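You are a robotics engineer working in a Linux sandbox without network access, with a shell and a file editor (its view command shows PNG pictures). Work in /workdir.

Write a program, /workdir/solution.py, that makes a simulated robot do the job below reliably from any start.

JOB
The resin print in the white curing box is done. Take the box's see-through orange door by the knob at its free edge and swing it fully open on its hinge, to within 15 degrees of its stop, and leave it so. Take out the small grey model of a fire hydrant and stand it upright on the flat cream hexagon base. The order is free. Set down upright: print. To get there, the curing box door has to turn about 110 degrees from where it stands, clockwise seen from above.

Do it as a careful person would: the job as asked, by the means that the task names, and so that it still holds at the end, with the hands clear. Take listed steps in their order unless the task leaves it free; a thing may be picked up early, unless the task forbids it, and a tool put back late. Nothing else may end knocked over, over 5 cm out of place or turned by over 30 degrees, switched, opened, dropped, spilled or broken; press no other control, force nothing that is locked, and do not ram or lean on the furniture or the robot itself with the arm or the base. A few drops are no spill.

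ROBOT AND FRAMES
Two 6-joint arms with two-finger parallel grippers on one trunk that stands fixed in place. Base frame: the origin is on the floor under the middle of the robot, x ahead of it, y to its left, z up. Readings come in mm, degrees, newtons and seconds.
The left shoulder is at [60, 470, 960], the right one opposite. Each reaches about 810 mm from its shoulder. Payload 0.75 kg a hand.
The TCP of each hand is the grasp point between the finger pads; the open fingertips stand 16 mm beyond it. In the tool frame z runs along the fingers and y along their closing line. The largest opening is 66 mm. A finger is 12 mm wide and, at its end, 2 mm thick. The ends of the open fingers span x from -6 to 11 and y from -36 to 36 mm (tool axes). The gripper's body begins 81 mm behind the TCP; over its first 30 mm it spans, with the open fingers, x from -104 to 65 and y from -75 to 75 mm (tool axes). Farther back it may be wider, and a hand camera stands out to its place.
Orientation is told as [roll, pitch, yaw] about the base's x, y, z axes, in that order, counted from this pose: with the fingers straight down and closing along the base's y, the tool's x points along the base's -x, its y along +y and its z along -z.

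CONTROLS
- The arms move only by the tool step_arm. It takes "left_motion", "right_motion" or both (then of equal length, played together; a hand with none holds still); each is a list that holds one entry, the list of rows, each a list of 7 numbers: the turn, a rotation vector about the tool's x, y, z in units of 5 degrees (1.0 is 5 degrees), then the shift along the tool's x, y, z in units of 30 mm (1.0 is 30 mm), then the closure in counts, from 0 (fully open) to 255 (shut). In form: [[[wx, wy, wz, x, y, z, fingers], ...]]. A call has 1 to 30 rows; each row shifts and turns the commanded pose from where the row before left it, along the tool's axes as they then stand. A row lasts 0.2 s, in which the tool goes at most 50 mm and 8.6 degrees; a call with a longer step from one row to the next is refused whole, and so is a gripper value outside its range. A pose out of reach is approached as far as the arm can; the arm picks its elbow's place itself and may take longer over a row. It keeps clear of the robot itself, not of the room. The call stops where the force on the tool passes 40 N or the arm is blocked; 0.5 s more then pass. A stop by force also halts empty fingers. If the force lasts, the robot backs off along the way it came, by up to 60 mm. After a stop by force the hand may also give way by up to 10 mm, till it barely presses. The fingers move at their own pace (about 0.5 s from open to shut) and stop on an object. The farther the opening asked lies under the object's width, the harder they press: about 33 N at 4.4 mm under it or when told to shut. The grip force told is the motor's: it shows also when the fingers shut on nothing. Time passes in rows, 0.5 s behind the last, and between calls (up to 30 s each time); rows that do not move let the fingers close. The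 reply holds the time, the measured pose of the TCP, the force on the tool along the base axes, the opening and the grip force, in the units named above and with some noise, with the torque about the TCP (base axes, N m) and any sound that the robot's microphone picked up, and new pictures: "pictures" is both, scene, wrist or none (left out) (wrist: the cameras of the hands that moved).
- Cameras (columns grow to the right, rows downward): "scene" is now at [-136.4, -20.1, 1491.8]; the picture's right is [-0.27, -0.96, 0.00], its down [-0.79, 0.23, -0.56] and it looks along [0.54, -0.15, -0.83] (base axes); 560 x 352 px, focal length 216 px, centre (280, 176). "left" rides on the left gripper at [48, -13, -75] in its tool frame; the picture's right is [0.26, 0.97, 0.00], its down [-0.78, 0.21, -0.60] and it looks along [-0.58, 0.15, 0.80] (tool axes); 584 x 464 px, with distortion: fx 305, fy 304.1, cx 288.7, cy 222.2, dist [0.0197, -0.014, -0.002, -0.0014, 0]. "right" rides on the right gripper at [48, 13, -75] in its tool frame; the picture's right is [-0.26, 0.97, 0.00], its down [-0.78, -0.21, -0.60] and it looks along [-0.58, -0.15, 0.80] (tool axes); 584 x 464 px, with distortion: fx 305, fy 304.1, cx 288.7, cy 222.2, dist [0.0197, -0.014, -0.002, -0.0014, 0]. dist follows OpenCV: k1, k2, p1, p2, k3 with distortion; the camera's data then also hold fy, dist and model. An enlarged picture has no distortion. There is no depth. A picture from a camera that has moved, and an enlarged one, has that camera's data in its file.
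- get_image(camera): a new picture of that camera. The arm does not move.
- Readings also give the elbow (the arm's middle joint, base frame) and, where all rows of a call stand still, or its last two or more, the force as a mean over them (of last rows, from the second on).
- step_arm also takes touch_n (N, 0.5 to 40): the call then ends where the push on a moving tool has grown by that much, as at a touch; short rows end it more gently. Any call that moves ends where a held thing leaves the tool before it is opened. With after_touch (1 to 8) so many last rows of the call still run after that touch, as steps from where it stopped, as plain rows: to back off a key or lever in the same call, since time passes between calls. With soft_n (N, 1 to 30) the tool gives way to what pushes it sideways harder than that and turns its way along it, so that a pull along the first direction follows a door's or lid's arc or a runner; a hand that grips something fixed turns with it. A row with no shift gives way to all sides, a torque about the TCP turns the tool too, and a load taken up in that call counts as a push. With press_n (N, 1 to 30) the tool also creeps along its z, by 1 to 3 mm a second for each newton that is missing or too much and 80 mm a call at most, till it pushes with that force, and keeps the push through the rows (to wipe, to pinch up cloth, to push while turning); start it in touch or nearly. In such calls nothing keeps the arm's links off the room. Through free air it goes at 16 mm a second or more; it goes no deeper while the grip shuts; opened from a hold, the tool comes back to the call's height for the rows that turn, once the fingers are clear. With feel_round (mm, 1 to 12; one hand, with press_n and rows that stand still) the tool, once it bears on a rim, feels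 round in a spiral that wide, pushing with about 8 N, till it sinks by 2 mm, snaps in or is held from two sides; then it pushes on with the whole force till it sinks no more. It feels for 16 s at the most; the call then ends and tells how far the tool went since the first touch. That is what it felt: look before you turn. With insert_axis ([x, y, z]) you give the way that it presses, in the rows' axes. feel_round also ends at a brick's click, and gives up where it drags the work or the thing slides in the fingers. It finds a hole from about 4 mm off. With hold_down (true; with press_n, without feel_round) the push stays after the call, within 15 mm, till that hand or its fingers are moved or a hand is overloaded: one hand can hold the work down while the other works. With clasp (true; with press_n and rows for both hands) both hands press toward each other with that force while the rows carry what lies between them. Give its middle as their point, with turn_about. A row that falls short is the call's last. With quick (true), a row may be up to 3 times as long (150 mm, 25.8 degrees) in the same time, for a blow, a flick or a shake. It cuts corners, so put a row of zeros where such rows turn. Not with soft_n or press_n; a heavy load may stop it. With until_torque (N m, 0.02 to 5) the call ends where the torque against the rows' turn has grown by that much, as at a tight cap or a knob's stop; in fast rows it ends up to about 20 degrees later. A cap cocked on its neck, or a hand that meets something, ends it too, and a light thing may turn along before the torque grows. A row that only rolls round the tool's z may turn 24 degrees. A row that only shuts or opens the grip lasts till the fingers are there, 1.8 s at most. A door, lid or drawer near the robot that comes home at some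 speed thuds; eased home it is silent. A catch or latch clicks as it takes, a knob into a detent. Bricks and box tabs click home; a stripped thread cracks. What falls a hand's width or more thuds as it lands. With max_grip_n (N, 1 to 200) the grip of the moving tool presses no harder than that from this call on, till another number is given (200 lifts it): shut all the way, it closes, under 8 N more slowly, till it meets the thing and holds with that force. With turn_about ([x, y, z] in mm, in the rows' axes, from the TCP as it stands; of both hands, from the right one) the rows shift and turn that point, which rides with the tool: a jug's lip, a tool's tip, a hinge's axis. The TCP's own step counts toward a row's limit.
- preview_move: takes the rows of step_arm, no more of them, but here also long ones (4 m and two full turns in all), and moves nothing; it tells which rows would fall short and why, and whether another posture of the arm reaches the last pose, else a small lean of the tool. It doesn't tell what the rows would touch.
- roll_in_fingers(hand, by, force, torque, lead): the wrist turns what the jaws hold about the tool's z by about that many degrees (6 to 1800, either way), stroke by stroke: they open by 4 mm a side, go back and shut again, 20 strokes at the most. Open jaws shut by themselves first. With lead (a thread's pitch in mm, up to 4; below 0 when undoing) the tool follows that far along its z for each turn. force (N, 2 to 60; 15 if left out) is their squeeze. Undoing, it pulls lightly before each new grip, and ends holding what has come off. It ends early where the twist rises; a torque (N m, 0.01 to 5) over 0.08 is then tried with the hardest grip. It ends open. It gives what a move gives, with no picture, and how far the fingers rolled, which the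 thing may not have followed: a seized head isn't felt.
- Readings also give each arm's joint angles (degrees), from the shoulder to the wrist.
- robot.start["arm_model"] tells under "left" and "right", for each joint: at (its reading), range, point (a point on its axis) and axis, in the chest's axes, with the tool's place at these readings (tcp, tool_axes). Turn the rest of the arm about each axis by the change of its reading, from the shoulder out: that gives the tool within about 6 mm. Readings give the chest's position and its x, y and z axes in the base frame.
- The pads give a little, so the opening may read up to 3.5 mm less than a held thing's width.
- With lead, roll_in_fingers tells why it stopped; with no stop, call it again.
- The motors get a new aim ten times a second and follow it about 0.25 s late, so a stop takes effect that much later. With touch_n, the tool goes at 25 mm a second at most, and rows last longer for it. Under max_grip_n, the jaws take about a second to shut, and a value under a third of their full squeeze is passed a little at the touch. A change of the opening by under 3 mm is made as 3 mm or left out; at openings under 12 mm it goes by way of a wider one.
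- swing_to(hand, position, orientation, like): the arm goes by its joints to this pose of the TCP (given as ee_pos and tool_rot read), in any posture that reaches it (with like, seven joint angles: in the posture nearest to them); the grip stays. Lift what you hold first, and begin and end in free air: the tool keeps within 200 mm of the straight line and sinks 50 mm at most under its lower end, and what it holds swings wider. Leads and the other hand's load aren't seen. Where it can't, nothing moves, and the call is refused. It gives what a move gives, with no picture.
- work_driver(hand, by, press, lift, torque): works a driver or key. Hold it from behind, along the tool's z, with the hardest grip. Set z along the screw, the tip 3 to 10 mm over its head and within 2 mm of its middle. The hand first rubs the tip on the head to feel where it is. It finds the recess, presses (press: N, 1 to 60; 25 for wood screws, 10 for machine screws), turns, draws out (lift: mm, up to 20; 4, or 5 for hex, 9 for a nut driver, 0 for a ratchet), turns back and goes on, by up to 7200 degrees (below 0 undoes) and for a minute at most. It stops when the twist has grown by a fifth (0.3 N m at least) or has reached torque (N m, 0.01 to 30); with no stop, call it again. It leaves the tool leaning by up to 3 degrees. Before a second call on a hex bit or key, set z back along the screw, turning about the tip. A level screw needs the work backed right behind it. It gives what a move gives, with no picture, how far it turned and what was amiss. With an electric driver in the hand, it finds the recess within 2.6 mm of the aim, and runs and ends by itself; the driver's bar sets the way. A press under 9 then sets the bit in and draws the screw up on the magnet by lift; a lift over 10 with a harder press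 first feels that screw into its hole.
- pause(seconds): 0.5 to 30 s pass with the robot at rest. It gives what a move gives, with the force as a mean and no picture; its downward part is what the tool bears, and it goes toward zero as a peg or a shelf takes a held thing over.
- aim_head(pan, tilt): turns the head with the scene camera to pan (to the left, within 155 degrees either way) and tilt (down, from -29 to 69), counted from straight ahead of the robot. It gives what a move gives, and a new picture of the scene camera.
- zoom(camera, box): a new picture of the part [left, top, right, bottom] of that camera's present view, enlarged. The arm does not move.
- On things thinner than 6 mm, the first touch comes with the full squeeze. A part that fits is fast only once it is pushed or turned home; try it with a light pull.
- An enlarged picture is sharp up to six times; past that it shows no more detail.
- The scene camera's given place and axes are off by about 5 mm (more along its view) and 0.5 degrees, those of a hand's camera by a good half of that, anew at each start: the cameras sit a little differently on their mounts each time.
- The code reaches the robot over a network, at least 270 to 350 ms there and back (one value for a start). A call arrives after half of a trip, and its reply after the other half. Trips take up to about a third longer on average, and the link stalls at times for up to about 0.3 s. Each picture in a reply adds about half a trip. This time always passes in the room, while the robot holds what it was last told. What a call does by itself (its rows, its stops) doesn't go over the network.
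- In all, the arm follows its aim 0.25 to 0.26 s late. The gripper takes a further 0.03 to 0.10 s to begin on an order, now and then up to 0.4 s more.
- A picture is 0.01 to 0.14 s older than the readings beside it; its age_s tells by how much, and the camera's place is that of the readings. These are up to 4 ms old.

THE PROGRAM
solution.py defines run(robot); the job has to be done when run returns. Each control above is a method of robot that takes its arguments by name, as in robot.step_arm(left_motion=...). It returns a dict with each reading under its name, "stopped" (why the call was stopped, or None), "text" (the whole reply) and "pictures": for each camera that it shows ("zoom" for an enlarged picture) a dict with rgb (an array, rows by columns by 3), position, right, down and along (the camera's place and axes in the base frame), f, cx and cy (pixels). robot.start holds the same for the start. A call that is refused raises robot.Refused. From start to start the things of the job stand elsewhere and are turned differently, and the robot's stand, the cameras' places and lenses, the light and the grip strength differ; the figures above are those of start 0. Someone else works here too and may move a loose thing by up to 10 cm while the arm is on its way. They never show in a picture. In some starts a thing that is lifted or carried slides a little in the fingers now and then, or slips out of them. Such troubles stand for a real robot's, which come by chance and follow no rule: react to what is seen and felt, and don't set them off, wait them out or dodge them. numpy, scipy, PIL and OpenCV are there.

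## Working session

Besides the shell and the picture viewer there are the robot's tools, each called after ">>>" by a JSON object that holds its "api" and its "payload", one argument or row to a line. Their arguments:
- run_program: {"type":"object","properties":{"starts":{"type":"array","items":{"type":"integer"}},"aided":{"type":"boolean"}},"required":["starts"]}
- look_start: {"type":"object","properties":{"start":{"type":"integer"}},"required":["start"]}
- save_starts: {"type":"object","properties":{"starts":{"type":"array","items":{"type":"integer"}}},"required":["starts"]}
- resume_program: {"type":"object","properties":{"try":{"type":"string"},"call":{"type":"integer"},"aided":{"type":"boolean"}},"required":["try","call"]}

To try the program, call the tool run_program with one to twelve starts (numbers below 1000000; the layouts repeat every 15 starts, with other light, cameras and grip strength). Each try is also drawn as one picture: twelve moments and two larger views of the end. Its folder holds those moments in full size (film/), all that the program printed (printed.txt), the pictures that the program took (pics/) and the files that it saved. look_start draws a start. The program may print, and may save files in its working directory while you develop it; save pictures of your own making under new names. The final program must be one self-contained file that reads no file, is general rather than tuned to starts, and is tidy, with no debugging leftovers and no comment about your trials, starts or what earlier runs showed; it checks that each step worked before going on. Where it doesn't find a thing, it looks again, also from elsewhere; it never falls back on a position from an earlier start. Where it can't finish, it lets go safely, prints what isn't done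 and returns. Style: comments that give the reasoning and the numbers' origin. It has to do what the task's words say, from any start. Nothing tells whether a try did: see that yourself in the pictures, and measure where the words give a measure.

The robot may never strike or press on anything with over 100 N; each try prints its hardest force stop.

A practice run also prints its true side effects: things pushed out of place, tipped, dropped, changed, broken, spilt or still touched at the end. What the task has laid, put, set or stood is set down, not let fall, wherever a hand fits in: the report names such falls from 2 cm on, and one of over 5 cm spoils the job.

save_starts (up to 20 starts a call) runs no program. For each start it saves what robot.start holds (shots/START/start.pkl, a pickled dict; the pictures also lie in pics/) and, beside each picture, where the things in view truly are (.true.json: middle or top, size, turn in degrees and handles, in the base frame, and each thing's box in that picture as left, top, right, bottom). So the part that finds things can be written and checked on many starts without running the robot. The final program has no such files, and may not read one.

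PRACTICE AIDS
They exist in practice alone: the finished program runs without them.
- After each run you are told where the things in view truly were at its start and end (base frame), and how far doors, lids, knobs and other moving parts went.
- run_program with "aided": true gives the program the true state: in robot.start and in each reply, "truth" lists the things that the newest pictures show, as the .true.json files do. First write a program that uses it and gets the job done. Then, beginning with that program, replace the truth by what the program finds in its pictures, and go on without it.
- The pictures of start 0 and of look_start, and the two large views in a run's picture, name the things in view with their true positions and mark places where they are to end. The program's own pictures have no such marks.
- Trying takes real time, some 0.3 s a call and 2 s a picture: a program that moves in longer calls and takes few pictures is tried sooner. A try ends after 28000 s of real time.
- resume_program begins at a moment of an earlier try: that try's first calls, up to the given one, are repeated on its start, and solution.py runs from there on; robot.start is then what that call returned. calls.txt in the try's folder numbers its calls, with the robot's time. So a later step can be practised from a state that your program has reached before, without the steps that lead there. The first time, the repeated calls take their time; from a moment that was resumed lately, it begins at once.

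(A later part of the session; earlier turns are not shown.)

```bash
cd /workdir && cat src/h_job*
```

```text
# ---------------------------------------------------------------------------------------------
# The job.
# ---------------------------------------------------------------------------------------------
TABLE = 760.0  # a work table's usual height; the box's size in the picture then tells the true one
DOOR_AIM = DOOR_STOP - 4  # short of the stop, against which the hand would drag the loose box
DOOR_ENOUGH = DOOR_STOP - 11  # the job allows 15 degrees, and the measure is good to about 3
OFF_CENTRE = 19.0  # up to this its foot, 36 wide, is all on the hexagon, 73 across the flats
KNOB_GRIPS = 6  # two are needed; a door that has not yielded to six is left as it is
MOST_PULL = 70.0  # the box's middle follows its corner by under half, and may end 50 mm off
ROUNDS = 12  # two do the job and check it; each slip may cost three or four more


def first(results):
    """The first of them that is not None, or None."""
    return next(filter(None, results), None)


def top_of(base):
    """Its top with x ahead: which corner of the hexagon points where is of no matter."""
    return Pose(base.to_world(BASE_HEIGHT * Z), base.axes @ turn(Z, -bearing(base.axes[:, 0])))


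class Job:
    """What is known of the things, and the steps of the job."""

    def __init__(self, robot):
        self.robot = robot
        self.arms = {side: Arm(robot, side) for side in SHOULDER}
        self.side = "right"  # of the arm that fetches the print
        self.lenses = {name: View.of(picture) for name, picture in robot.start["pictures"].items()}
        self.mounts = {side: arm.tool.inverse().times(self.lenses[side].camera)
                       for side, arm in self.arms.items()}
        self.pan = self.box_pan = None  # of the head: now, and where it sees the box best
        self.box = self.base = None  # as the head sees them
        self.chamber = None  # the box as the taking hand last saw it
        self.way_back = []  # stations in the box's frame, while that hand is inside
        self.angle = 0.0  # of the door
        self.knob_grips, self.pulled = 0, 0.0
        self.held = None  # the print's pose in the tool's frame
        self.standing = False

    def work(self):
        """Look at how things stand and do what is missing; True if nothing is left to try."""
        self.clear_hands()
        self.survey()
        self.open_door()
        self.find_base()
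        if self.check_standing():
            return True
        self.take_print()
        if can_stand(self.held):
            self.set_down()
        return False

    def clear_hands(self):
        """From any state: put down what is held, let go, back off and park. The print is tried
        only once, so that a second call lets it go where it is."""
        held, self.held = self.held, None
        if held:
            self.leave_box()
            if self.taker.holds:
                self.release(self.carry_aside(held), LET_GO / 2)
        for arm in self.arms.values():
            if arm.closure:
                arm.grip(0)
                if not (held or self.way_back):
                    arm.move(arm.tool.backed(KNOB_STANDOFF))
        self.leave_box()
        for arm in self.arms.values():
            arm.park(obstacles(self.box, self.angle) if self.box else ())

    @property
    def taker(self):
        return self.arms[self.side]

    def felt(self, pose):
        """What the head has seen, as the taking hand would read it: by how it reads the box."""
        return pose.shifted(self.chamber.to_world(PLATE * Z) - self.box.to_world(PLATE * Z))

    @property
    def things(self):
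        return obstacles(self.chamber, self.angle, self.felt(self.base))

    # --- Looking ---

    def look(self, camera, point, half_height):
        """An enlarged picture round a point. It is sharper and better exposed than a plain one."""
        lens = self.lenses[camera]
        if camera in self.arms:
            lens.camera = self.arms[camera].tool.times(self.mounts[camera])
        half = lens.size * min(half_height / max(lens.pixel_size(point), 1e-3) / lens.size[1], 0.5)
        middle = np.clip(lens.project(point), half, lens.size - half)
        window = np.round(np.r_[middle - half, middle + half]).astype(int).tolist()
        return View.of(self.robot.zoom(camera=camera, box=window)["pictures"]["zoom"])

    def look_past_hand(self, point, half_height, *more):
        """The taking hand's picture, with its fingers, their load and more parts left out."""
        parts = map(self.taker.tool.to_world, hand_parts(self.taker.reading("opening"), self.held))
        return self.look(self.side, point, half_height).without([*parts, *more])

    def view_from(self, poses):
        """Take the hand to one of these poses; False if it has room at none."""
        q = plan_view(self.side, poses, self.things)
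        if q is not None:
            self.taker.go(q, self.things)
        return q is not None

    def turn_head(self, pan):
        if pan != self.pan:
            reply = self.robot.aim_head(pan=pan, tilt=44)
            self.pan, self.lenses["scene"] = pan, View.of(reply["pictures"]["scene"])

    def sweep(self):
        """Wide views of the table, each with its middle, which lies amid what the arms reach:
        straight ahead first, then to the sides."""
        for pan in (0, -30, 30, -60, 60):
            self.turn_head(pan)
            middle = turn(Z, pan) @ [570, -80, self.box.at[2] if self.box else TABLE]
            yield self.look("scene", middle + 70 * Z, 330), middle

    def find_box(self):
        """The best sighting in the wide views; one that clutter could not give ends the search."""
        best = None
        for view, middle in self.sweep():
            fit = find_box(view, middle, 300)
            if fit and (best is None or fit.quality > best.quality):
                best, self.box, self.box_pan = fit, fit.pose, self.pan
                if fit.quality > 0.6:
                    return
        if self.box is None:
            raise Trouble("the curing box is not to be seen")

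    def survey(self):
        """The box and its door. Where the door's edges do not show, the angle stays as it was:
        0 from the orange face by which the box is found, later as the hand has felt it."""
        if self.angle < 5:
            self.find_box()
        self.turn_head(self.box_pan)
        for half_height, reach in ((230, 30), (300, 120)):
            view = self.look("scene", self.box.to_world([-100, 20, 130]), half_height)
            self.box = refind_box(view, self.box, reach) or self.box
            angle = find_door(view, self.box)
            if angle is not None:
                self.angle = max(angle, 0.0)
                return

    def find_base(self):
        """A sighting in a wide view counts once an enlarged one bears it out."""
        for view, middle in self.sweep():
            rough = find_base(view, middle, 380, 5, 0)
            base = rough and find_base(self.look("scene", rough.at, 90), rough.at, 30, 5, 0)
            if base:
                self.base = base
                return
        if self.base is None:
            raise Trouble("the hexagon base is not to be seen")

    def check_standing(self):
        """Whether the head sees the print upright and wholly on the base."""
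        top = top_of(self.base)
        foot = find_print(self.look("scene", top.at + 20 * Z, 90), top, 20)
        self.standing = bool(foot) and length(top.to_local(foot.at)[:2]) < OFF_CENTRE
        return self.standing

    # --- The door ---

    def open_door(self):
        """No one grip suits the whole arc, so the knob is taken anew about halfway."""
        while self.angle < DOOR_ENOUGH and self.knob_grips < KNOB_GRIPS:
            self.knob_grips += 1
            aim = min(DOOR_AIM, door_room(self.box))
            goals = (52, 40, 30) if self.angle < 20 else (aim, aim - 4, self.angle + 25)
            swing = first(plan_swing(self.box, self.angle, min(goal, aim)) for goal in goals)
            if swing is None:
                raise Trouble("no hand reaches the knob")
            arm = self.arms[swing.side]
            arm.set_out(swing.joints, obstacles(self.box, self.angle))
            self.take_knob(arm, swing)
            self.swing_door(arm, swing)
            if aim < DOOR_ENOUGH + 3:
                self.draw_box(arm, DOOR_AIM - aim)
            self.clear_hands()
            self.survey()

    def take_knob(self, arm, swing):
        """Towards it with a look before each step, till it lies between the pads; then grip."""
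        grip = knob_grip(self.box, self.angle, swing.tilt, swing.twist)
        knob = Pose(grip.at, door_pose(self.box, self.angle).axes)
        for back in (25, 0, 0, 0):
            knob = (find_knob(self.look(arm.side, knob.at, 55), knob, 40)
                    or find_knob(self.look(arm.side, knob.at, 90), knob, 70))
            if knob is None:
                raise Trouble("the hand does not see the knob")
            if length(knob.at - arm.tool.at) < 4:
                break
            arm.move(Pose(knob.at, grip.axes).backed(back))
        if not 14 < arm.grip(255) < 25:  # the head is 22 mm wide, and the pads give by 3.5
            raise Trouble("the fingers missed the knob")

    def swing_door(self, arm, swing):
        """Along the arc in short parts. Each starts from where the door has drawn the soft arm,
        so no strain builds up that could shift the box."""
        def grip(angle):
            return knob_grip(self.box, angle, swing.tilt, swing.twist)

        misreading = arm.tool.at - grip(self.angle).at
        for _ in range(8):
            knob = self.box.to_local(arm.tool.at - misreading) - HINGE
            self.angle = wrap(bearing(KNOB) - bearing(knob))
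            left = swing.goal - self.angle
            if left < 3:
                break
            off = arm.tool.at - grip(self.angle).at
            part = np.linspace(0, left / np.ceil(left / 20), 7)[1:]
            arc = [grip(self.angle + more).shifted(off) for more in part]
            arm.follow(joint_path(arm.side, arc, arm.joints), free=False)
            if arm.reading("opening") < 8:
                raise Trouble("the knob slipped out")

    def draw_box(self, arm, missing):
        """The door would meet the trunk so many degrees early. A pull along the door draws the
        box's corner away and turns it; by the box's size, a millimetre frees 0.4 degrees
        or more."""
        pull = min(missing / 0.4, 40, MOST_PULL - self.pulled)
        self.pulled += pull
        along = door_pose(self.box, self.angle).axes @ (KNOB * [1, 1, 0])
        arm.move(arm.tool.shifted(pull * along / length(along)), step=3.0, free=False)

    # --- Taking the print ---

    def take_print(self):
        """Ends with the print in the fingers, clear of the box."""
        self.side = choose_taker(self.box, self.angle)
        self.chamber = self.box
        if not (self.take_from_box() or self.take_from_table()):
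            raise Trouble("the print is not to be seen")

    def peek(self):
        """The print in the box, from up to three places."""
        for left in (-10, 25, -50):
            if not self.view_from(peek_poses(self.chamber, left)):
                continue
            view = self.look(self.side, self.chamber.to_world([-10, 0, PLATE + 15]), 110)
            box = find_chamber(view, self.chamber, 25, 5)
            if box:
                self.chamber = box
                foot = find_print(view, Pose(box.to_world(PLATE * Z), box.axes), 65)
                if foot:
                    return foot
        return None

    def take_from_box(self):
        """False if the print is not in there."""
        for _ in range(4):
            foot = self.peek()
            if foot is None:
                return False
            plan = plan_reach(self.side, self.chamber, self.angle, foot)
            if plan is None:
                raise Trouble("the hand does not fit in where the print stands")
            grip, outside = plan
            self.taker.go(outside, self.things)
            if self.reach_in(self.chamber.to_local(foot.at), grip):
                self.bring_out()
                return True
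            print("The print is not where it stood; backing out to look again.")
            self.leave_box()
        raise Trouble("the print could not be taken")

    def reach_in(self, planned, grip):
        """In by short steps with a look after each, and grip; False if the print has moved."""
        arm, spot = self.taker, planned
        stations = way_out(ORIGIN, grip.shifted(planned))
        steps = through(stations[:1:-1], 45)[1:] + [stations[0]] * 2
        self.way_back = stations[2:]
        for step in [None] + steps:
            if step:
                aim = self.chamber.times(step.shifted(spot - planned))
                arm.settle(within_reach(self.side, aim))
            view = self.look(self.side, self.chamber.to_world(spot + [-15, 0, 10]), 80)
            box = self.chamber = find_chamber(view, self.chamber, 8, 2) or self.chamber
            foot = find_print(view, Pose(box.to_world(spot), box.axes), 0)
            if foot:
                spot = box.to_local(foot.at)
            if length(spot - planned) > 8 or not foot and view.shows(box.to_world(spot + 45 * Z)):
                return False
        if length((box.to_local(arm.tool.at) - spot)[:2]) > 14:  # the fingertips reach 16 to 19
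            raise Trouble("the fingers do not get to the print")
        self.grip_print(Pose(box.to_world(spot), box.axes))
        return True

    def grip_print(self, foot):
        """The print is hard resin and takes the full squeeze."""
        self.taker.grip(255)
        if not self.taker.holds:
            raise Trouble("the fingers missed the print")
        held = self.taker.tool.inverse().times(foot)
        self.held = held.shifted(-held.to_world(GRIP.at)[1] * Y)  # the pads have centred it
        self.check_hold()

    def bring_out(self):
        stations = way_out(self.chamber, self.taker.tool)
        self.taker.creep_up(stations[1])
        self.taker.move(*stations[2:], step=8.0)
        self.way_back = []
        self.check_hold()

    def leave_box(self):
        """Back along the stations that the hand has passed on its way in."""
        if self.way_back:
            depth = self.chamber.to_local(self.taker.tool.at)[0]
            *inside, outside = self.way_back
            stations = [pose for pose in inside if pose.at[0] < depth] + [outside]
            self.taker.move(*map(self.chamber.times, stations), step=8.0)
            self.way_back = []

    def check_hold(self):
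        """The print may have slid in the fingers; its place in them is measured anew."""
        arm = self.taker
        if not arm.holds:
            raise Trouble("the print has slipped out")
        guess = arm.tool.times(self.held)
        seen = find_held(self.look(self.side, guess.to_world(35 * Z), 42), guess, arm.tool)
        if seen:
            self.held = arm.tool.inverse().times(seen)

    # --- Taking it off the table ---

    def take_from_table(self):
        """Search from the box to the base, then by the hinge and nearer the table's edge; False if
        it is not found."""
        box, base = self.felt(self.box), self.felt(self.base)
        way = np.linspace(box.to_world([STRIP + 15, 10, 0]), base.at, 3)
        for spot in [*way, way[0] + 70 * box.axes[:, 1], *(way - 50 * box.axes[:, 0])]:
            if not self.view_from(overlook_poses(self.side, spot)):
                continue
            view = self.look_past_hand(spot, 130, self.chamber.to_world(BOX_SHAPE[-1][0]))
            foot = find_loose(view, Pose(spot, self.chamber.axes))
            foot = foot and self.see_closely(foot, 20, 55)
            if foot and self.pick_up(foot):
                return True
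        return False

    def see_closely(self, foot, reach, half_height):
        """How the hand read the box in another posture is no guide here. So the box is put where
        the head sees it, at the table's height as the resting print tells it."""
        foot = refind_loose(self.look(self.side, foot.to_world(GRIP.at), half_height), foot, reach)
        if foot:
            table = foot.to_world(PRINT_POINTS)[:, 2].min()
            self.chamber = self.box.shifted((table - self.box.at[2]) * Z)
        return foot

    def pick_up(self, foot):
        """Down to it with a look before each step, grip and lift; False if it has moved."""
        arm = self.taker
        # The base is low and light: it is kept clear of only where there is a choice.
        plan = first(plan_pick(self.side, foot, self.things[:end]) for end in (None, -1))
        if plan is None:
            raise Trouble("the hand does not fit in where the print has come to rest")
        grip, standoff = plan
        planned = foot.to_world(GRIP.at)
        arm.go(standoff, self.things)
        for back, reach in ((50, 40), (20, 15), (0, 10), (0, 10)):
            seen = self.see_closely(foot, reach, 45 + reach)
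            if seen is None and back > 0:
                arm.move(grip.backed(PICK_STANDOFF))
                return False
            foot = seen or foot
            aim = grip.shifted(foot.to_world(GRIP.at) - planned).backed(back)
            arm.settle(within_reach(self.side, aim))
        self.grip_print(foot)
        arm.move(arm.tool.shifted(35 * Z), step=8.0)
        if can_stand(self.held) and not stands(foot):
            self.carry_aside(self.held)
        self.check_hold()
        return True

    def carry_aside(self, held):
        """To over a free spot, or else stay; gives the tool's pose for resting the print there."""
        arm, box = self.taker, self.felt(self.box)
        missing = box.at[2] + 55 - arm.tool.at[2]  # to hang clear of the table and the base
        if missing > 5:
            arm.move(arm.tool.shifted(missing * Z), step=8.0)
        plan = plan_aside(self.side, box, held, arm.joints, self.things)
        if plan is None:
            return resting_pose(np.r_[arm.tool.at[:2], box.at[2]], arm.tool.axes, held)
        arm.follow(plan[1], row=20)
        return plan[0]

    # --- Setting it down ---

    def carry_to(self, base):
        """To beside the base, if need be with the wrist bent over; gives the setting attitude."""
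        def plan_from(q):
            return plan_carry(self.side, self.chamber, self.angle, top_of(base), self.held, q)

        arm = self.taker
        plan = plan_from(arm.joints)
        if plan is None:
            bend = plan_bend_over(self.side, arm.joints, self.held, self.things)
            plan = bend and plan_from(bend[1])
            if plan is None:
                raise Trouble("the hand does not reach the base")
            arm.follow(bend[0], row=20)
            arm.swing(bend[1])
            if arm.joints[4] * bend[1][4] < 0:
                raise Trouble("the wrist did not bend over")
        attitude, way = plan
        arm.follow(way, row=20)
        self.check_hold()
        return attitude

    def approach_base(self, base):
        """Carry the print to beside the base; (the base as the hand sees it there, attitude)."""
        arm = self.taker
        for _ in range(3):
            held = self.held
            attitude = self.carry_to(base)
            view = self.look_past_hand(base.at, 130)
            seen = find_base(view, base.at, 130, 20, 3)
            if seen is None:
                arm.move(arm.tool.shifted(50 * Z))  # for a wider view
                view = self.look_past_hand(base.at, 170)
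                seen = find_base(view, base.at, 150, 20, 3)
                if seen is None:
                    raise Trouble("the hand does not see the base")
            # The rest of the plan holds if little has changed; four corners tell the distance.
            same = length(seen.at - base.at) < 40 and length(self.held.at - held.at) < 8
            base = seen
            if same and view.shows(base.to_world(BASE_TOP)).sum() >= 4:
                break
        return base, attitude

    def set_down(self):
        """Over the base, a last look from 14 mm up, and down."""
        arm, base = self.taker, self.felt(self.base)
        for _ in range(2):  # unseen under the print, it has by then been seen twice from beside
            base, attitude = self.approach_base(base)
            arm.move(setting_pose(top_of(base), self.held, *attitude).shifted(CARRY * Z))
            arm.settle(setting_pose(top_of(base), self.held, *attitude).shifted(14 * Z))
            self.check_hold()
            under = find_base_under(self.look_past_hand(top_of(base).at, 70), base)
            if under:
                base = base.shifted((under.at - base.at) * [1, 1, 0])
                break
        self.release(setting_pose(top_of(base), self.held, *attitude), LET_GO)

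    def release(self, end, back):
        """Down to end and on in short steps till the hand stays behind; let go and back off."""
        arm = self.taker
        arm.move(end.shifted(10 * Z), step=8.0)
        with contextlib.suppress(Trouble):  # a stop is a touch as well
            for depth in range(2, 21, 3):
                arm.move(end.shifted(-depth * Z), step=4.0, free=False)
                if arm.tool.at[2] - end.at[2] + depth > 2:
                    break
        arm.grip(0)
        self.held = None
        arm.move(arm.tool.backed(back), step=8.0)


def run(robot):
    job = Job(robot)
    for _ in range(ROUNDS):
        try:
            if job.work():
                break
        except (Trouble, robot.Refused) as trouble:
            print(f"Trouble: {trouble}.")
    for _ in range(3):
        with contextlib.suppress(Trouble, robot.Refused):
            job.clear_hands()
            break
    print("The door is open." if job.angle >= DOOR_ENOUGH else
          f"Not done: the door is open by only about {job.angle:.0f} degrees.")
    print("The print stands on the base." if job.standing else
          "Not done: the print has not been seen standing on the base.")
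```

```bash
cd /workdir && cat src/d_plan.py
```

```text
# ---------------------------------------------------------------------------------------------
# Planning the door's swing.
# ---------------------------------------------------------------------------------------------
KNOB_STANDOFF = 70.0  # the open fingers come down this far from the knob, and leave so too
Swing = namedtuple("Swing", "side tilt twist goal joints")


def knob_grip(box, angle, tilt, twist):
    """The tool on the knob's head. Its fingers lean by tilt from the knob's axis, and twist turns
    that lean round the axis, so the pads always lie flat on the head's rim."""
    return door_pose(box, angle).times(Pose(KNOB, turn(X, twist) @ hand_axes(0, tilt)))


def door_room(box):
    """The angle up to which the door's lower corner keeps clear of the robot's trunk."""
    corner = [0, DOOR_BLOCKS[0, 2], FLOOR]
    return next((angle for angle in np.arange(DOOR_STOP) if not distance(
        [door_pose(box, angle).to_world(corner)], [(ORIGIN, TRUNK)])), DOOR_STOP)


def plan_swing(box, start, goal):
    """The hand and grip with the most room to take the door from start to goal, or None."""
    angles = np.linspace(start, goal, int(abs(goal - start) / 6) + 2)
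    options = []
    for side, tilt, twist in itertools.product(SHOULDER, (30, 40, 50), range(-90, 91, 15)):
        arc = [knob_grip(box, angle, tilt, twist) for angle in angles]
        way = [arc[0].backed(KNOB_STANDOFF)] + arc + [arc[-1].backed(KNOB_STANDOFF)]
        for q in postures(side, way[0]):
            path = joint_path(side, way, q)
            options.append((joint_room(path), Swing(side, tilt, twist, goal, q), path))
    best, best_room = None, 0.0
    for room, swing, path in sorted(options, key=lambda option: -option[0]):
        if room <= best_room:
            break
        # Holding the knob, the hand keeps its distance from the door; elsewhere it needs room
        # for the 2 cm that it may be off.
        held = min(clearance(swing.side, [q], obstacles(box, angle)[:3], False)
                   for q, angle in zip(path[1:], angles))
        free = min(clearance(swing.side, [q] + way_up(swing.side, q), obstacles(box, angle))
                   for q, angle in ((path[0], start), (path[-1], goal)))
        room = min(room, held - 12, free - 25)
        if room > best_room:
            best, best_room = swing, room
    return best



# ---------------------------------------------------------------------------------------------
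# Planning the print's way. The hand goes in with its camera on top: the other way up it is too
# tall for the chamber. Headings count from the box's x. Plans are scored in room: a millimetre
# of clearance counts as a degree of joint range, and what else matters is weighed against that.
# ---------------------------------------------------------------------------------------------
LIFT = 9.0  # the print's foot goes out this high over the turntable
CARRY = 24.0  # and travels this high over the base's top
LET_GO = 60.0  # the open hand backs off this far; where room is scarce, half clears the print
SETTING_TILT = 41.0  # at this tilt the mount under the hand stays 2 cm over the table
OUTSIDE = -150.0  # with the TCP at this x of the box, fingers and print are clear of its front
STRIP = -170.0  # the door sweeps the table up to this x free of things; its edge is 5 cm farther
# Where room is scarce, the TCP may stay short of the print's axis, keep towards the middle of the
# box, and rise from the nozzles to the flange: (short, aside, rise).
CONCESSIONS = ((0, 0, 0), (5, 0, 0), (9, 0, 0), (5, 6, 0), (9, 6, 0), (12, 0, 0), (12, 6, 0),
               (9, 0, 12), (12, 6, 12))


def way_out(box, grip):
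    """Stations from the grip to outside: a little up, as the roof may be near; back till the
    fingers would be clear of the standing print; then out, with the hand's wide rail midway
    between the left wall and the catch."""
    inward, left, up = box.axes.T
    near = grip.shifted(LIFT * up - 30 * np.cross(up, grip.axes[:, 1]))
    middle = near.shifted(-25 * inward + (4 - box.to_local(near.backed(84).at)[1]) * left)
    outside = middle.shifted(min(OUTSIDE - box.to_local(middle.at)[0], -10) * inward)
    return [grip, grip.shifted(4 * up), near, middle, outside]


def through(stations, step):
    """Poses on straight lines through the stations, with the first."""
    return stations[:1] + [pose for leg in zip(stations, stations[1:]) for pose in line(*leg, step)]


def roomiest(side, options, things):
    """Of options (merit, joints along a path, result), the result that is best by its merit and
    its room; None if none gets through."""
    ranked = [(merit + min(joint_room(path), 8), path, result)
              for merit, path, result in options if joint_room(path) > PINCH]
    best, best_score = None, -np.inf
    for score, path, result in sorted(ranked, key=lambda option: -option[0]):
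        if score + 12 <= best_score:
            break
        room = min(clearance(side, path, things), 12)
        if room > 0 and score + room > best_score:
            best, best_score = result, score + room
    return best


def plan_view(side, poses, things):
    """Joints for the first of these poses that has ample room, else for the one with most, or None.
    The things may be 2 cm off; the last 8 degrees lead to the ends of the wrist's range."""
    best, best_room = None, -8.0
    for q in [q for pose in poses for q in postures(side, pose)]:
        room = min(joint_room([q]), 15)
        if room > best_room:
            room = min(room, clearance(side, [q] + way_up(side, q), things) - 25)
            if room > best_room:
                best, best_room = q, room
    return best


def peek_poses(box, left):
    """For a look at the whole turntable from under the roof's edge, 10 cm outside."""
    return [box.times(Pose(np.array([-205.0, left, 225]), hand_axes(heading - left / 4, 28, 180)))
            for heading in (-2, 6, -10, 14, -18, -26)]


def overlook_poses(side, spot):
    """For a look down on a spot of the table, which then lies just beyond the fingertips: from
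    the shoulder's side first, then from all round."""
    headings = bearing(spot - SHOULDER[side]) + np.arange(-30, 330, 15)
    return [Pose(spot + turn(Z, heading) @ [-90, 0, 170], hand_axes(heading, 45, 180))
            for heading in headings]


def plan_reach(side, box, angle, foot):
    """(the tool's pose in the print's frame, the joints outside) for the grip with the most room on
    the way to it; None if all are too tight."""
    def worth(room):  # the first 5 mm are about the hand's error; beyond 12 there is no gain
        return min(room, 12) + min(room, 5)

    things = obstacles(box, angle)
    to_middle = -np.sign(box.to_local(foot.at)[1]) * Y
    options = []
    for heading, tilt, (short, aside, rise) in itertools.product(
            range(-39, 40, 3), range(21, 46, 3), CONCESSIONS):
        # Best is a full, square grip at a tilt at which the print can be set down level.
        place = GRIP.at + aside * to_middle + rise * Z
        grip = Pose(place, hand_axes(heading, tilt, 180)).backed(short)
        merit = -(abs(heading) / 20 + max(SETTING_TILT - tilt, 0) / 4
                  + short ** 2 / 25 + aside / 2 + rise)
        room = distance(foot.times(grip).to_world(HAND_POINTS), things)
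        if room > 0:
            options.append((worth(room) + merit, merit, grip))
    best, best_score = None, -np.inf
    for bound, merit, grip in sorted(options, key=lambda option: -option[0]):
        if bound <= best_score:
            break
        poses = through(way_out(box, foot.times(grip)), 15)[::-1]
        path = max((joint_path(side, poses, q) for q in postures(side, poses[0])), key=joint_room)
        cramp = max(5 - joint_room(path), 0)
        if joint_room(path) > PINCH and bound - cramp > best_score:
            room = clearance(side, path, things)
            if room > 0 and worth(room) + merit - cramp > best_score:
                best, best_score = (grip, path[0]), worth(room) + merit - cramp
    return best


def choose_taker(box, angle):
    """The door swings to the left, so the right hand has the freer way in. The left one serves
    where that does not get to the front of the turntable."""
    front = box.times(Pose(np.array([-PLATE_RADIUS / 2, 0, PLATE]), np.eye(3)))
    return "right" if plan_reach("right", box, angle, front) else "left"


def within_reach(side, pose):
    """The pose, drawn level towards the shoulder till that joint is a degree inside its range.
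    Beyond, the robot would change the command without telling."""
    inward = (SHOULDER[side] - pose.at) * [1, 1, 0]
    for by in range(30):
        nearer = pose.shifted(inward * by / length(inward))
        _, shoulder, elbow = postures(side, nearer)[0][:3]
        if shoulder < 68.5 and elbow > 28:
            break
    return nearer


def hand_tilt(held):
    """How far the fingers point down when the print, with the pose held in them, is upright."""
    return np.degrees(np.arcsin(-held.axes[2, 2]))


def can_stand(held):
    """With the camera on top, and leaning less than the 35 degrees at which it would tip over."""
    return held.axes[0, 2] > 0 and hand_tilt(held) > SETTING_TILT - 26


def resting_pose(spot, axes, held):
    """The tool, with these axes, when the print just rests on a level surface round a spot."""
    points = held.to_world(PRINT_POINTS) @ axes.T
    middle = axes @ held.to_world(0 * Z if stands(Pose(spot, axes).times(held)) else GRIP.at)
    return Pose(spot - [*middle[:2], points[:, 2].min()], axes)


def setting_pose(ground, held, heading, tilt=SETTING_TILT):
    """The tool, tilted by at least so much, when the print stands at the origin of ground, if need
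    be on its foot's rim."""
    lean = max(tilt - hand_tilt(held), 0)
    axes = turn(Z, heading) @ turn(Y, lean) @ turn(Z, -bearing(held.axes[2])) @ held.axes.T
    return ground.times(resting_pose(np.zeros(3), axes, held))


def setting_attitudes(side, box, top, held, things):
    """(heading, tilt, cost) at which the arm has room to set the print down. A steeper hand lifts
    the forearm over the box, but leans the print, by 21 degrees at most. The hand never comes
    from the back of the table, which is crowded."""
    least = max(SETTING_TILT, hand_tilt(held))
    for tilt, heading in itertools.product(
            [SETTING_TILT, *np.arange(least + 7, hand_tilt(held) + 21.5, 7)],
            bearing(box.axes[:, 0]) + np.arange(-85, 86, 10)):
        if any(joint_room([q]) > PINCH and clearance(side, [q], things) - 12 > PINCH
               for q in postures(side, setting_pose(top, held, heading, tilt))):
            yield heading, tilt, 4 + (tilt - least) / 3 if tilt > least else 0


def plan_carry(side, box, angle, top, held, q):
    """((heading, tilt), joints along the way) from q to 70 mm short of the base's top or beside it,
    where the print does not hide it from the hand's camera; or None. In case it slips, the print
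    travels low, and near the box rather than near the table's edge."""
    start, inward = forward(side, q)[0], box.axes[:, 0]
    things = obstacles(box, angle)[1:]  # the height over the table is given by the base
    sink = (top.at[2] + CARRY - start.to_world(held.at)[2]) * Z
    cramp = max(-joint_room([q]), 0)  # the first steps need be no roomier than the start
    best, best_score = None, -np.inf
    for (heading, tilt, cost), early, aside, (wide, round_corner) in itertools.product(
            setting_attitudes(side, box, top, held, things), (0, 0.5), (0, -30, 30, -60),
            ((0, False), (25, False), (0, True))):
        end = setting_pose(top, held, heading, tilt)
        hover = end.shifted(CARRY * Z - 70 * turn(Z, heading + aside) @ X)
        # A base beside the box is reached by way of a place in front of the box's corner.
        depth = round_corner * max((hover.at - start.at) @ inward, 0)
        corner = hover.shifted(-(wide + depth) * inward)
        swing = wrap(bearing(start.axes[:, 2]) - heading)
        cost += early + wide / 15 + 2 * round_corner + abs(swing) / 50 + abs(aside) / 30
        cost += max(STRIP - box.to_local(corner.to_world(held.at))[0], 0) / 4
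        if 15 - cost <= best_score:
            continue
        # Early is the share of its turn that the hand makes while it sinks.
        low = Pose(start.at + sink - wide * inward, turn(Z, swing * (1 - early)) @ hover.axes)
        way = joint_path(side, through([start, low, corner, hover], 20)[1:], q)
        setting = through([hover, end.shifted(CARRY * Z), end, end.backed(LET_GO)], 30)
        rest = joint_path(side, setting, way[-1])
        room = min(joint_room(way[:4]) + cramp, joint_room((way + rest)[4:]), 15)
        if room > PINCH and room - cost > best_score:
            feet = [forward(side, joints)[0].to_world(held.at) for joints in way + rest[:4]]
            room = min(room, clearance(side, way[2::2] + rest, things) - 12,
                       distance(feet, things) - 35)
            if room > PINCH and room - cost > best_score:
                best, best_score = ((heading, tilt), way), room - cost
    return best


def plan_bend_over(side, q, held, things):
    """(joints along the way to a nearly straight wrist, joints with it bent the other way), or
    None. With the camera on top the two rolls add up to half a turn, so their ranges leave the hand
    no way from one side of the forearm's line to the other but through that line."""
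    roll = (q[3] + q[5]) / 2  # a quarter turn each: the wrist bends sideways
    for back in (20, 50):
        arm = arm_joints(side, forward(side, q)[0].backed(back).at, FOREARM + HAND)
        near, far = (np.r_[arm, roll, bend * np.sign(q[4]), roll] for bend in (10, -10))
        way = joint_line(q, near)
        path = way + joint_line(near, far)
        load = [forward(side, joints)[0].times(held).to_world(GRIP.at) for joints in path]
        room = min(clearance(side, path, things), distance(load, things, PRINT_REACH))
        if room > 8 and joint_room([far]) > 0:
            return way, far
    return None


# ---------------------------------------------------------------------------------------------
# Planning for a print that has slipped out onto the table. Lying, it can be stood up only from a
# grip that comes from its head's side; where the arm can't come from there, it is turned first.
# ---------------------------------------------------------------------------------------------
PICK_STANDOFF = 90.0


def plan_pick(side, foot, things):
    """(grip, joints at the standoff), or None. The TCP stays 8 mm short of the print's axis,
    which keeps the fingertips 4 mm over the table."""
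    middle = foot.to_world(GRIP.at)
    along = bearing(middle - SHOULDER[side] if stands(foot) else -foot.axes[:, 2])
    options = []
    for skew, tilt, roll in itertools.product(
            range(-180, 180, 5 if stands(foot) else 10), (45, 60, 75, 88), (180, 0)):
        if stands(foot):
            merit = -abs(skew) / 15 - tilt / 8 if roll and tilt <= 60 else None
        elif tilt <= 60 and not roll and abs(skew) <= 30:  # fit to stand it up
            merit = 60 - tilt / 3 - abs(skew) / 3
        else:  # a steep hand whose roll is mid-range can turn the print farthest
            merit = tilt / 3 - roll / 60 - min(abs(skew), 180 - abs(skew)) / 4
        if merit is not None:
            grip = Pose(middle, hand_axes(along + skew, tilt, roll)).backed(8)
            poses = through([grip.backed(PICK_STANDOFF), grip], 30)
            options += [(merit, way_up(side, q)[::2] + joint_path(side, poses, q), (grip, q))
                        for q in postures(side, poses[0])]
    return roomiest(side, options, things[1:])


def plan_aside(side, box, held, q, things):
    """(resting pose, joints along the way to 35 mm over it) on a free spot in front of the box, or
    None. There the print is upright if the grip allows. Else its foot points the way that the hand
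    can come: away from the shoulder, but from the table's front."""
    start = forward(side, q)[0]
    margin = min(PRINT_REACH + 1, distance([start.at], things) - 2)
    options = []
    for upright, left, heading in itertools.product(
            {False, can_stand(held)}, (-20, -70, -120), range(-180, 180, 15)):
        # A lying print goes farther from the box, where a steep hand has room over it.
        spot = box.to_world([STRIP + 15 if upright else STRIP - 5, left, 0])
        outward = bearing(box.axes[:, 0])
        outward += np.clip(wrap(bearing(spot - SHOULDER[side]) - outward), -50, 50)
        if distance([spot], things[1:]) <= 45:
            continue
        if upright:
            end = setting_pose(Pose(spot, np.eye(3)), held, outward + heading)
            merit = 60 - abs(heading) / 15
        else:
            end = resting_pose(spot, turn(Z, heading) @ start.axes, held)
            merit = -abs(wrap(bearing(-end.times(held).axes[:, 2]) - outward)) / 4
        for goal in postures(side, end.shifted(35 * Z)):
            way = joint_line(q, goal, 4)
            places = np.array([forward(side, joints)[0].at for joints in way])
            if distance(places, things) > margin:
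                detour = length(np.diff(places, axis=0)).sum() / 40
                path = way[::2] + joint_path(side, [end, end.backed(LET_GO / 2)], goal)
                options.append((merit - detour, path, (end, way)))
    return roomiest(side, options, things[1:])
```

```bash
cd /workdir && cat src/f_find.py; cat src/dev.py; cat b.sh; cat lib.py
```

```text
# ---------------------------------------------------------------------------------------------
# Finding the things. Each finder gives None where it is not sure.
# ---------------------------------------------------------------------------------------------
FAR_REACHES = (12, 8, 6, 4, 3, 2, 2)  # for close views, in which a small error is many pixels


def orangeness(rgb):
    """Near 1 where the door has taken the blue out of the light, 0 on grey."""
    rgb = np.asarray(rgb, float)
    return np.clip((rgb[..., 0] - rgb[..., 2]) / (rgb[..., 0] + 12), 0, 1)


def find_box(view, middle, reach):
    """The fit of the shut box within reach of a point on the table: a white square lid with the
    orange door on one of the sides that face the camera."""
    def is_white(fit):  # the lid is even to a tenth; wood may be as bright, but is streaked
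        lid = fit.pose.to_world(block_points((-80, 80, -80, 80, BOX_HEIGHT, BOX_HEIGHT)))
        return view.colour(lid, 10)[1] > max(150, 0.85 * view.colour(lid, 90)[1])

    plan = view.plan(middle + BOX_HEIGHT * Z, reach + 150, 3.0)
    guesses = [Pose(middle, turn(Z, yaw)) for yaw in range(0, 90, 5)]
    fits = [view.fit(BOX_SHAPE, guess, np.array([15, 15, 20, 0, 0, 3]))
            for guess in plan.search([[BOX_TOP]], guesses, reach, 4)]
    fit = best_of(filter(is_white, fits), 0.45)
    if fit is None:
        return None
    face = block_points((-104, -104, -80, 80, 80, 210))
    sides = [Pose(fit.pose.at, fit.pose.axes @ turn(Z, yaw)) for yaw in (0, 90, 180, 270)]
    seen = [(view.colour(side.to_world(face)), side) for side in sides
            if side.to_local(view.camera.at)[0] < -BOX_HALF]
    colour, box = min(seen, key=lambda item: item[0][2])  # the door lets the least blue through
    return Fit(box, fit.quality) if orangeness(colour) > 0.15 else None


def refind_box(view, box, reach):
    """The box within reach and 15 degrees of where it was, whatever its door does."""
    guesses = [Pose(box.at, turn(Z, yaw) @ box.axes) for yaw in range(-12, 13, 4)]
    fit = best_of([view.fit(BOX_SHAPE, Pose(view.on_plane(guess.at, box), guess.axes),
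                            np.array([10, 10, 10, 0, 0, 3]))
                   for guess in view.search(BOX_SHAPE, guesses, reach, 4)], 0.45)
    return fit and fit.pose


def find_door(view, box):
    """The door's angle, from the edges of what is orange; others are the box's own."""
    view = view.in_grey(orangeness(view.rgb) ** 3)
    doors = [door_pose(box, angle) for angle in np.arange(-2, DOOR_STOP + 4)]
    fit = best_of([view.fit(DOOR_SHAPE[:1], door, np.array([1, 1, 1, 0, 0, 2]), (4, 3, 2))
                   for door in view.search(DOOR_SHAPE[:1], doors, 2, 3)], 0.35)
    return fit and -bearing(box.axes.T @ fit.pose.axes[:, 0])


def find_knob(view, knob, reach):
    """The knob within reach of where the hand expects it; its size tells its distance."""
    guesses = view.nearer_and_farther(knob, range(-30, 31, 10))
    fit = best_of([view.fit([KNOB_PARTS], guess, np.array([15, 15, 15, 3, 3, 3]))
                   for guess in view.search([KNOB_PARTS], guesses, reach, 6, 2)], 0.68)
    return fit and Pose(fit.pose.at, knob.axes)


def find_base(view, middle, reach, doubt, lean):
    """The hexagon within reach of a point on the table. The camera's height over the table is
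    known to doubt mm, and its tilt to lean degrees."""
    fits = []
    # One height serves where the doubt changes the hexagon's size by under a twentieth.
    heights = 5 if doubt > 0.05 * length(middle - view.camera.at) else 1
    for rise in np.linspace(-doubt, doubt, heights):
        spot = middle + rise * Z
        plan = view.plan(spot + BASE_HEIGHT * Z, reach + BASE_RADIUS, 1.5)
        guesses = [Pose(spot, turn(Z, yaw)) for yaw in range(0, 60, 6)]
        fits += [view.fit(BASE_SHAPE, guess, np.array([8, 8, doubt, lean, lean, 5]), FAR_REACHES)
                 for guess in plan.search([[BASE_TOP]], guesses, reach, 3)]

    def is_cream(fit):
        red, green, blue = view.colour(fit.pose.to_world(lathe([(30, BASE_HEIGHT)])))
        return green > 90 and 0.6 * red < blue < 1.1 * red

    fit = best_of(filter(is_cream, fits), 0.4)
    return fit and fit.pose


def find_chamber(view, box, doubt, lean):
    """The box as a hand camera sees it, from its turntable and the edges of its floor."""
    chamber = Pose(box.to_world(PLATE * Z), box.axes)
    guesses = view.nearer_and_farther(chamber, np.linspace(-doubt, doubt, 5))
    spread = np.array([doubt, doubt, doubt, lean, lean, lean]) / 2
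    fit = best_of([view.fit(CHAMBER_SHAPE, guess, spread, (20, 16, *FAR_REACHES))
                   for guess in view.search(CHAMBER_SHAPE[:1], guesses, 2 * doubt, 3, 3)], 0.25)
    if fit is None:
        return None
    seen = Pose(fit.pose.to_world(-PLATE * Z), fit.pose.axes)
    # A fit that is both poor and far from the guess lies on the wrong edges.
    return seen if fit.quality > 0.25 + length(seen.at - box.at) / (12 * doubt) else None


def find_print(view, ground, reach):
    """The print standing on the xy plane of ground, within reach of its origin."""
    steps = np.arange(-(reach // 20), reach // 20 + 1) * 20.0
    guesses = [Pose(ground.to_world([x, y, 0]), ground.axes)
               for x in steps for y in steps if np.hypot(x, y) <= reach + 10]
    fit = best_of([view.fit(PRINT_SHAPE, Pose(view.on_plane(guess.at, ground), ground.axes),
                            np.array([4, 4, 1, 0.5, 0.5, 0]))
                   for guess in view.search(PRINT_SHAPE, guesses, 16, 4)], 0.48)
    return fit and fit.pose


def find_held(view, foot, tool):
    """The print between the fingers, where it may have slid, swung about their closing line or
    been pushed askew. A fit away from the guess has to be clearly better than one at it."""
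    def fit(pose):
        return view.fit(HELD_SHAPE, pose, np.full(6, 2.0), FAR_REACHES)

    guess, closing, others = foot.times(GRIP), tool.axes[:, 1], []
    turns = ([angle * closing for angle in range(-32, 33, 8)]
             + [angle * np.cross(closing, foot.axes[:, 2]) for angle in (-20, -10, 10, 20)])
    same = fit(guess)
    for vector in turns if same.quality < 0.62 else ():
        poses = [Pose(guess.at, turn_by(vector) @ guess.axes)]
        for reach, distances in ((16, (-4, 0, 4, 8, 12)), (3, (-2, 0, 2))):  # anew, for parallax
            poses = poses and view.search(
                HELD_SHAPE, view.nearer_and_farther(poses[0], distances), reach, 1, 2.5)
        others += map(fit, poses)
    best = best_of(others, max(same.quality + 0.08, 0.5)) or best_of([same], 0.35)
    return best and best.pose.times(GRIP.inverse())


def blueness(view):
    """A grey view that is the brighter the bluer a spot is than most. The print stands out in it
    by about 0.12, under warm and cold light alike, and the wood's grain vanishes."""
    red, _, blue = cv2.split(cv2.GaussianBlur(view.rgb.astype(np.float32), (0, 0), 1.5))
    share = (blue - red) / (blue + red + 20)
    return view.in_grey(np.clip(0.3 + 3.5 * (share - np.median(share[view.valid > 0])), 0.2, 1))


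def fit_loose(view, middles, doubt, reach):
    """Fits of the print's middle near these poses, of which the distance is known to doubt mm."""
    def shape(middle):
        eye = middle.to_local(view.camera.at)
        return SOLE_SHAPE if eye[2] < -0.4 * length(eye) else HELD_SHAPE

    guesses = [guess for middle in middles
               for guess in view.nearer_and_farther(middle, np.linspace(-doubt, doubt, 7))]
    return [view.fit(shape(guess), guess, np.array([6, 6, 6, 3, 3, 5]), FAR_REACHES)
            for guess in blueness(view).search(HELD_SHAPE[:1], guesses, reach, 8, 2.5)]


def find_loose(view, ground):
    """The print, standing or lying, on the xy plane of ground: every attitude is tried at the
    three bluest blobs of its size. Clutter may pass, so a closer look has to bear it out."""
    blue = np.maximum(blueness(view).rgb[..., 0] / 255 - 0.3, 0) * view.valid
    inner, outer = (cv2.GaussianBlur(blue, (0, 0), size / view.pixel_size(ground.at))
                    for size in (10, 25))
    lying = [Pose(np.zeros(3), turn(Z, yaw)).times(LYING) for yaw in range(0, 360, 15)]
    fits = []
    for _, pixel in peaks(inner - outer - 0.04, 3):
        ray = view.camera.to_world([*(pixel - view.centre), view.f])
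        place = view.on_plane(ray, ground.times(GRIP))
        middles = [Pose(place, ground.axes @ foot.axes) for foot in [ORIGIN] + lying]
        fits += fit_loose(view, middles, 24, 20)
    fit = best_of(fits, 0.38)
    return fit and fit.pose.times(GRIP.inverse())


def refind_loose(view, foot, reach):
    """The same print from close by, where its size tells its distance."""
    fit = best_of(fit_loose(view, [foot.times(GRIP)], reach, reach), 0.25)
    if fit:  # anew from there, for parallax
        fits = fit_loose(view, [Pose(fit.pose.at, foot.axes)], reach / 2, reach / 2)
        fit = best_of(fits + [fit], 0.46)
    return fit and fit.pose.times(GRIP.inverse())


def find_base_under(view, base):
    """The hexagon under the held print, which with the fingers hides three quarters of its rim."""
    fit = best_of([view.fit([[BASE_TOP]], guess, np.array([4, 4, 3, 1, 1, 1.5]))
                   for guess in view.search([[BASE_TOP]], [base], 25, 4, 2.5)], 0.16)
    return fit and fit.pose

# ======================= development only =======================
import pickle, traceback, sys, time
np.set_printoptions(precision=1, suppress=True, linewidth=200)
LOG=[]; TRUTH={}; LAST={}; Q=[]; NC=[0]
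def P(*a): OUT.write(' '.join(map(str,a))+'\n'); OUT.flush()
OUT=open('dev.txt','w')
class Rec:
    def __init__(s,robot):
        s._r=robot; s.start=robot.start; s.Refused=robot.Refused; s._note(robot.start)
    def _note(s,r):
        for o in r.get('truth',[]) or []:
            old=TRUTH.get(o['name']); TRUTH[o['name']]=o
            if 'curing box' in TRUTH and o['name'] in ('curing box','bare hexagon base') or 'hydrant' in o['name']:
                if old is None or length(np.subtract(old['centre'],o['centre']))>3 or old.get('tilt')!=o.get('tilt'):
                    b=TRUTH.get('curing box'); loc=b and Pose(np.array([*b['centre'][:2],760.]),turn(Z,b['yaw'])).to_local(o['centre'])
                    P('   TRUE',o['name'][:12],o['centre'],loc,'tilt',o.get('tilt'),'yaw',o.get('yaw'))
    def __getattr__(s,name):
        f=getattr(s._r,name)
        def g(**kw):
            r=f(**kw); s._note(r); NC[0]+=1
            if name=='zoom':
                LOG.append(dict(tag=sys._getframe(2).f_code.co_name,n=NC[0],cam=kw['camera'],pic=dict(r['pictures']['zoom']),truth=dict(TRUTH),now=r.get('truth'),arms=dict(LAST),calls=[]))
            elif 'time_s' in r: LAST.update({k:v for k,v in r.items() if k not in('pictures','truth','text')})
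            if r.get('stopped'): P('   STOPPED',name,r['stopped'])
            for l in r['text'].splitlines():
                if name in('step_arm','swing_to','pause') and ('reach' in l or not l.startswith(('left','right','time_s','chest','head','stop'))): P('   TEXT',l[:200])
            return r
        return g
_follow=Arm.follow
def follow(self,path,*a,**kw):
    try: _follow(self,path,*a,**kw)
    finally:
        g=forward(self.side,path[-1])[0]
        P(f"  {self.side[0]} #{NC[0]} t={self.reply['time_s']}",self.tool.at,'err',self.tool.at-g.at,turn_of(self.tool.axes@g.axes.T),'F',np.round(self.reading('wrist_force')).astype(int),'q',np.round(self.joints).astype(int),'op',self.reading('opening'))
Arm.follow=follow
_swing=Arm.swing
def swing(self,q):
    q0=self.joints
    try: _swing(self,q)
    except Exception as e: P('   REFUSED',e); raise
    finally: P('  swing',self.side,np.round(q0),np.round(q),np.round(self.joints))
Arm.swing=swing
_best_of=best_of
def best_of(fits,least):
    fits=list(fits); Q[:]=sorted([round(float(f.quality),2) for f in fits])[::-1][:3]; return _best_of(fits,least)
def plain(x): return ('pose',x.at,x.axes) if isinstance(x,Pose) else x
def traced(name):
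    f=globals()[name]
    def g(view,*a):
        r=f(view,*a); LOG[-1]['calls'].append((name,[plain(x) for x in a],plain(r),list(Q)))
        g0=a[0]; r0=r
        if isinstance(r,Fit): r=r.pose; LOG[-1]['calls'][-1]=(name,[plain(x) for x in a],plain(r),list(Q))
        if not isinstance(r,Pose): d=r
        elif isinstance(g0,Pose): d=f"{r.at} moved {r.at-g0.at} {turn_of(r.axes@g0.axes.T)}"
        else: d=f"{r.at} moved {r.at-g0} up {np.degrees(r.axes[:2,2])}"
        if isinstance(r,Pose) and 'loose' in name: d+=f" centre {r.to_world(28*Z)} axis {r.axes[:,2]*100}"
        P(f'[{len(LOG)-1}]',name,Q,d); return r0
    globals()[name]=g
for n in [n for n in list(globals()) if n.startswith(('find_','refind_'))]: traced(n)
def att(p): z=p.axes[:,2]; return f"{p.at} head {bearing(z):.0f} tilt {-np.degrees(np.arcsin(z[2])):.0f} camtop {p.axes[2,0]>0}"
def short(name,r,a):
    if not r: return r
    if name=='plan_carry': return r[0]
    if name=='plan_pick': return att(r[0])+f" foot towards {bearing(-a[1].axes[:,2]):.0f} stands {stands(a[1])} q {np.round(r[1])}"
    if name=='plan_aside': return att(r[0])+f" foot towards {bearing(-r[0].times(a[2]).axes[:,2]):.0f} q {np.round(r[1][-1])}"
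    if name=='plan_reach': return att(r[0])+f' q {np.round(r[1])}'
    return str(r).split('array')[0][:150]
def shown(name):
    f=globals()[name]
    def g(*a):
        t=time.process_time(); r=f(*a); P(name,short(name,r,a),round(time.process_time()-t,1)); return r
    globals()[name]=g
for n in [n for n in list(globals()) if n.startswith('plan_') and n!='plan_view']: shown(n)
_run=run
_print=print
def print(*a): P('PRINT',*a); _print(*a)
def run(robot):
    try: _run(Rec(robot))
    finally: pickle.dump(LOG,open('log.pkl','wb'))
cd /workdir; python build.py a_head b_things c_kin d_plan e_vis f_find g_arm h_job "$@"
import sys,pickle,glob,time
from showlog import load,label
from mont import mont
import os
for f in ['a_head.py','b_things.py','c_kin.py','d_plan.py','e_vis.py','f_find.py']:
    if os.path.exists('/workdir/src/'+f): exec(compile(open('/workdir/src/'+f).read(),f,'exec'))
np.set_printoptions(precision=1,suppress=True,linewidth=200)
def canvas(v,s=1,gamma=1):
    im=cv2.resize(v.rgb[:,:,::-1].copy(),None,fx=s,fy=s,interpolation=cv2.INTER_CUBIC)
    return (255*(im/255.)**gamma).astype(np.uint8)
def dots(im,v,P,s=1,col=(0,255,0),r=3):
    for u in np.atleast_2d(v.project(P)):
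        if abs(u).max()<5000: cv2.circle(im,(int(round(u[0]*s*4-2)),int(round(u[1]*s*4-2))),r,col,-1,cv2.LINE_AA,2)
    return im
def show(im,v,shape,pose,s=1,col=(0,255,0),sp=5): return dots(im,v,pose.to_world(v.outline(shape,pose,sp/s)[0]),s,col)
def wire(im,v,pose,b,s=1,col=(0,255,0)):
    C=cuboid(*b)
    for i in range(8):
        for j in range(i):
            if bin(i^j).count('1')==1 and length(C[i]-C[j])>0: dots(im,v,pose.to_world(np.linspace(C[i],C[j],int(length(C[i]-C[j])/2)+2)),s,col,2)
def tbox(e):
    o=e['truth']['curing box']; return Pose(np.array([*o['centre'][:2],760.]),turn(Z,o['yaw']))
def hit(v,pose,u,axis,val):
    o=pose.to_local(v.camera.at); d=pose.axes.T@v.camera.axes@np.r_[(np.array(u)-v.centre)/v.f,1]
    return o+d*(val-o[axis])/d[axis]
_best_of=best_of; Q=[]
def best_of(fits,least):
    fits=list(fits); Q[:]=sorted([round(float(f.quality),2) for f in fits])[::-1]; return _best_of(fits,least)
def err(p,t): return 'NONE' if p is None else f"{p.at-t.at} {turn_of(p.axes@t.axes.T)}"
def tbase(e):
    o=e['truth']['bare hexagon base']; return Pose(np.array([*o['centre'][:2],760.]),turn(Z,o['yaw']))
LAYOUTS={0:(544,49,45),1:(580,14,45),2:(570,0,0),4:(509,84,45),6:(570,-100,0),7:(615,49,45),10:(544,120,45),11:(620,-50,0)}
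def lbox(k): x,y,a=LAYOUTS[k]; return Pose(np.array([x,y,760.]),turn(Z,a))
```

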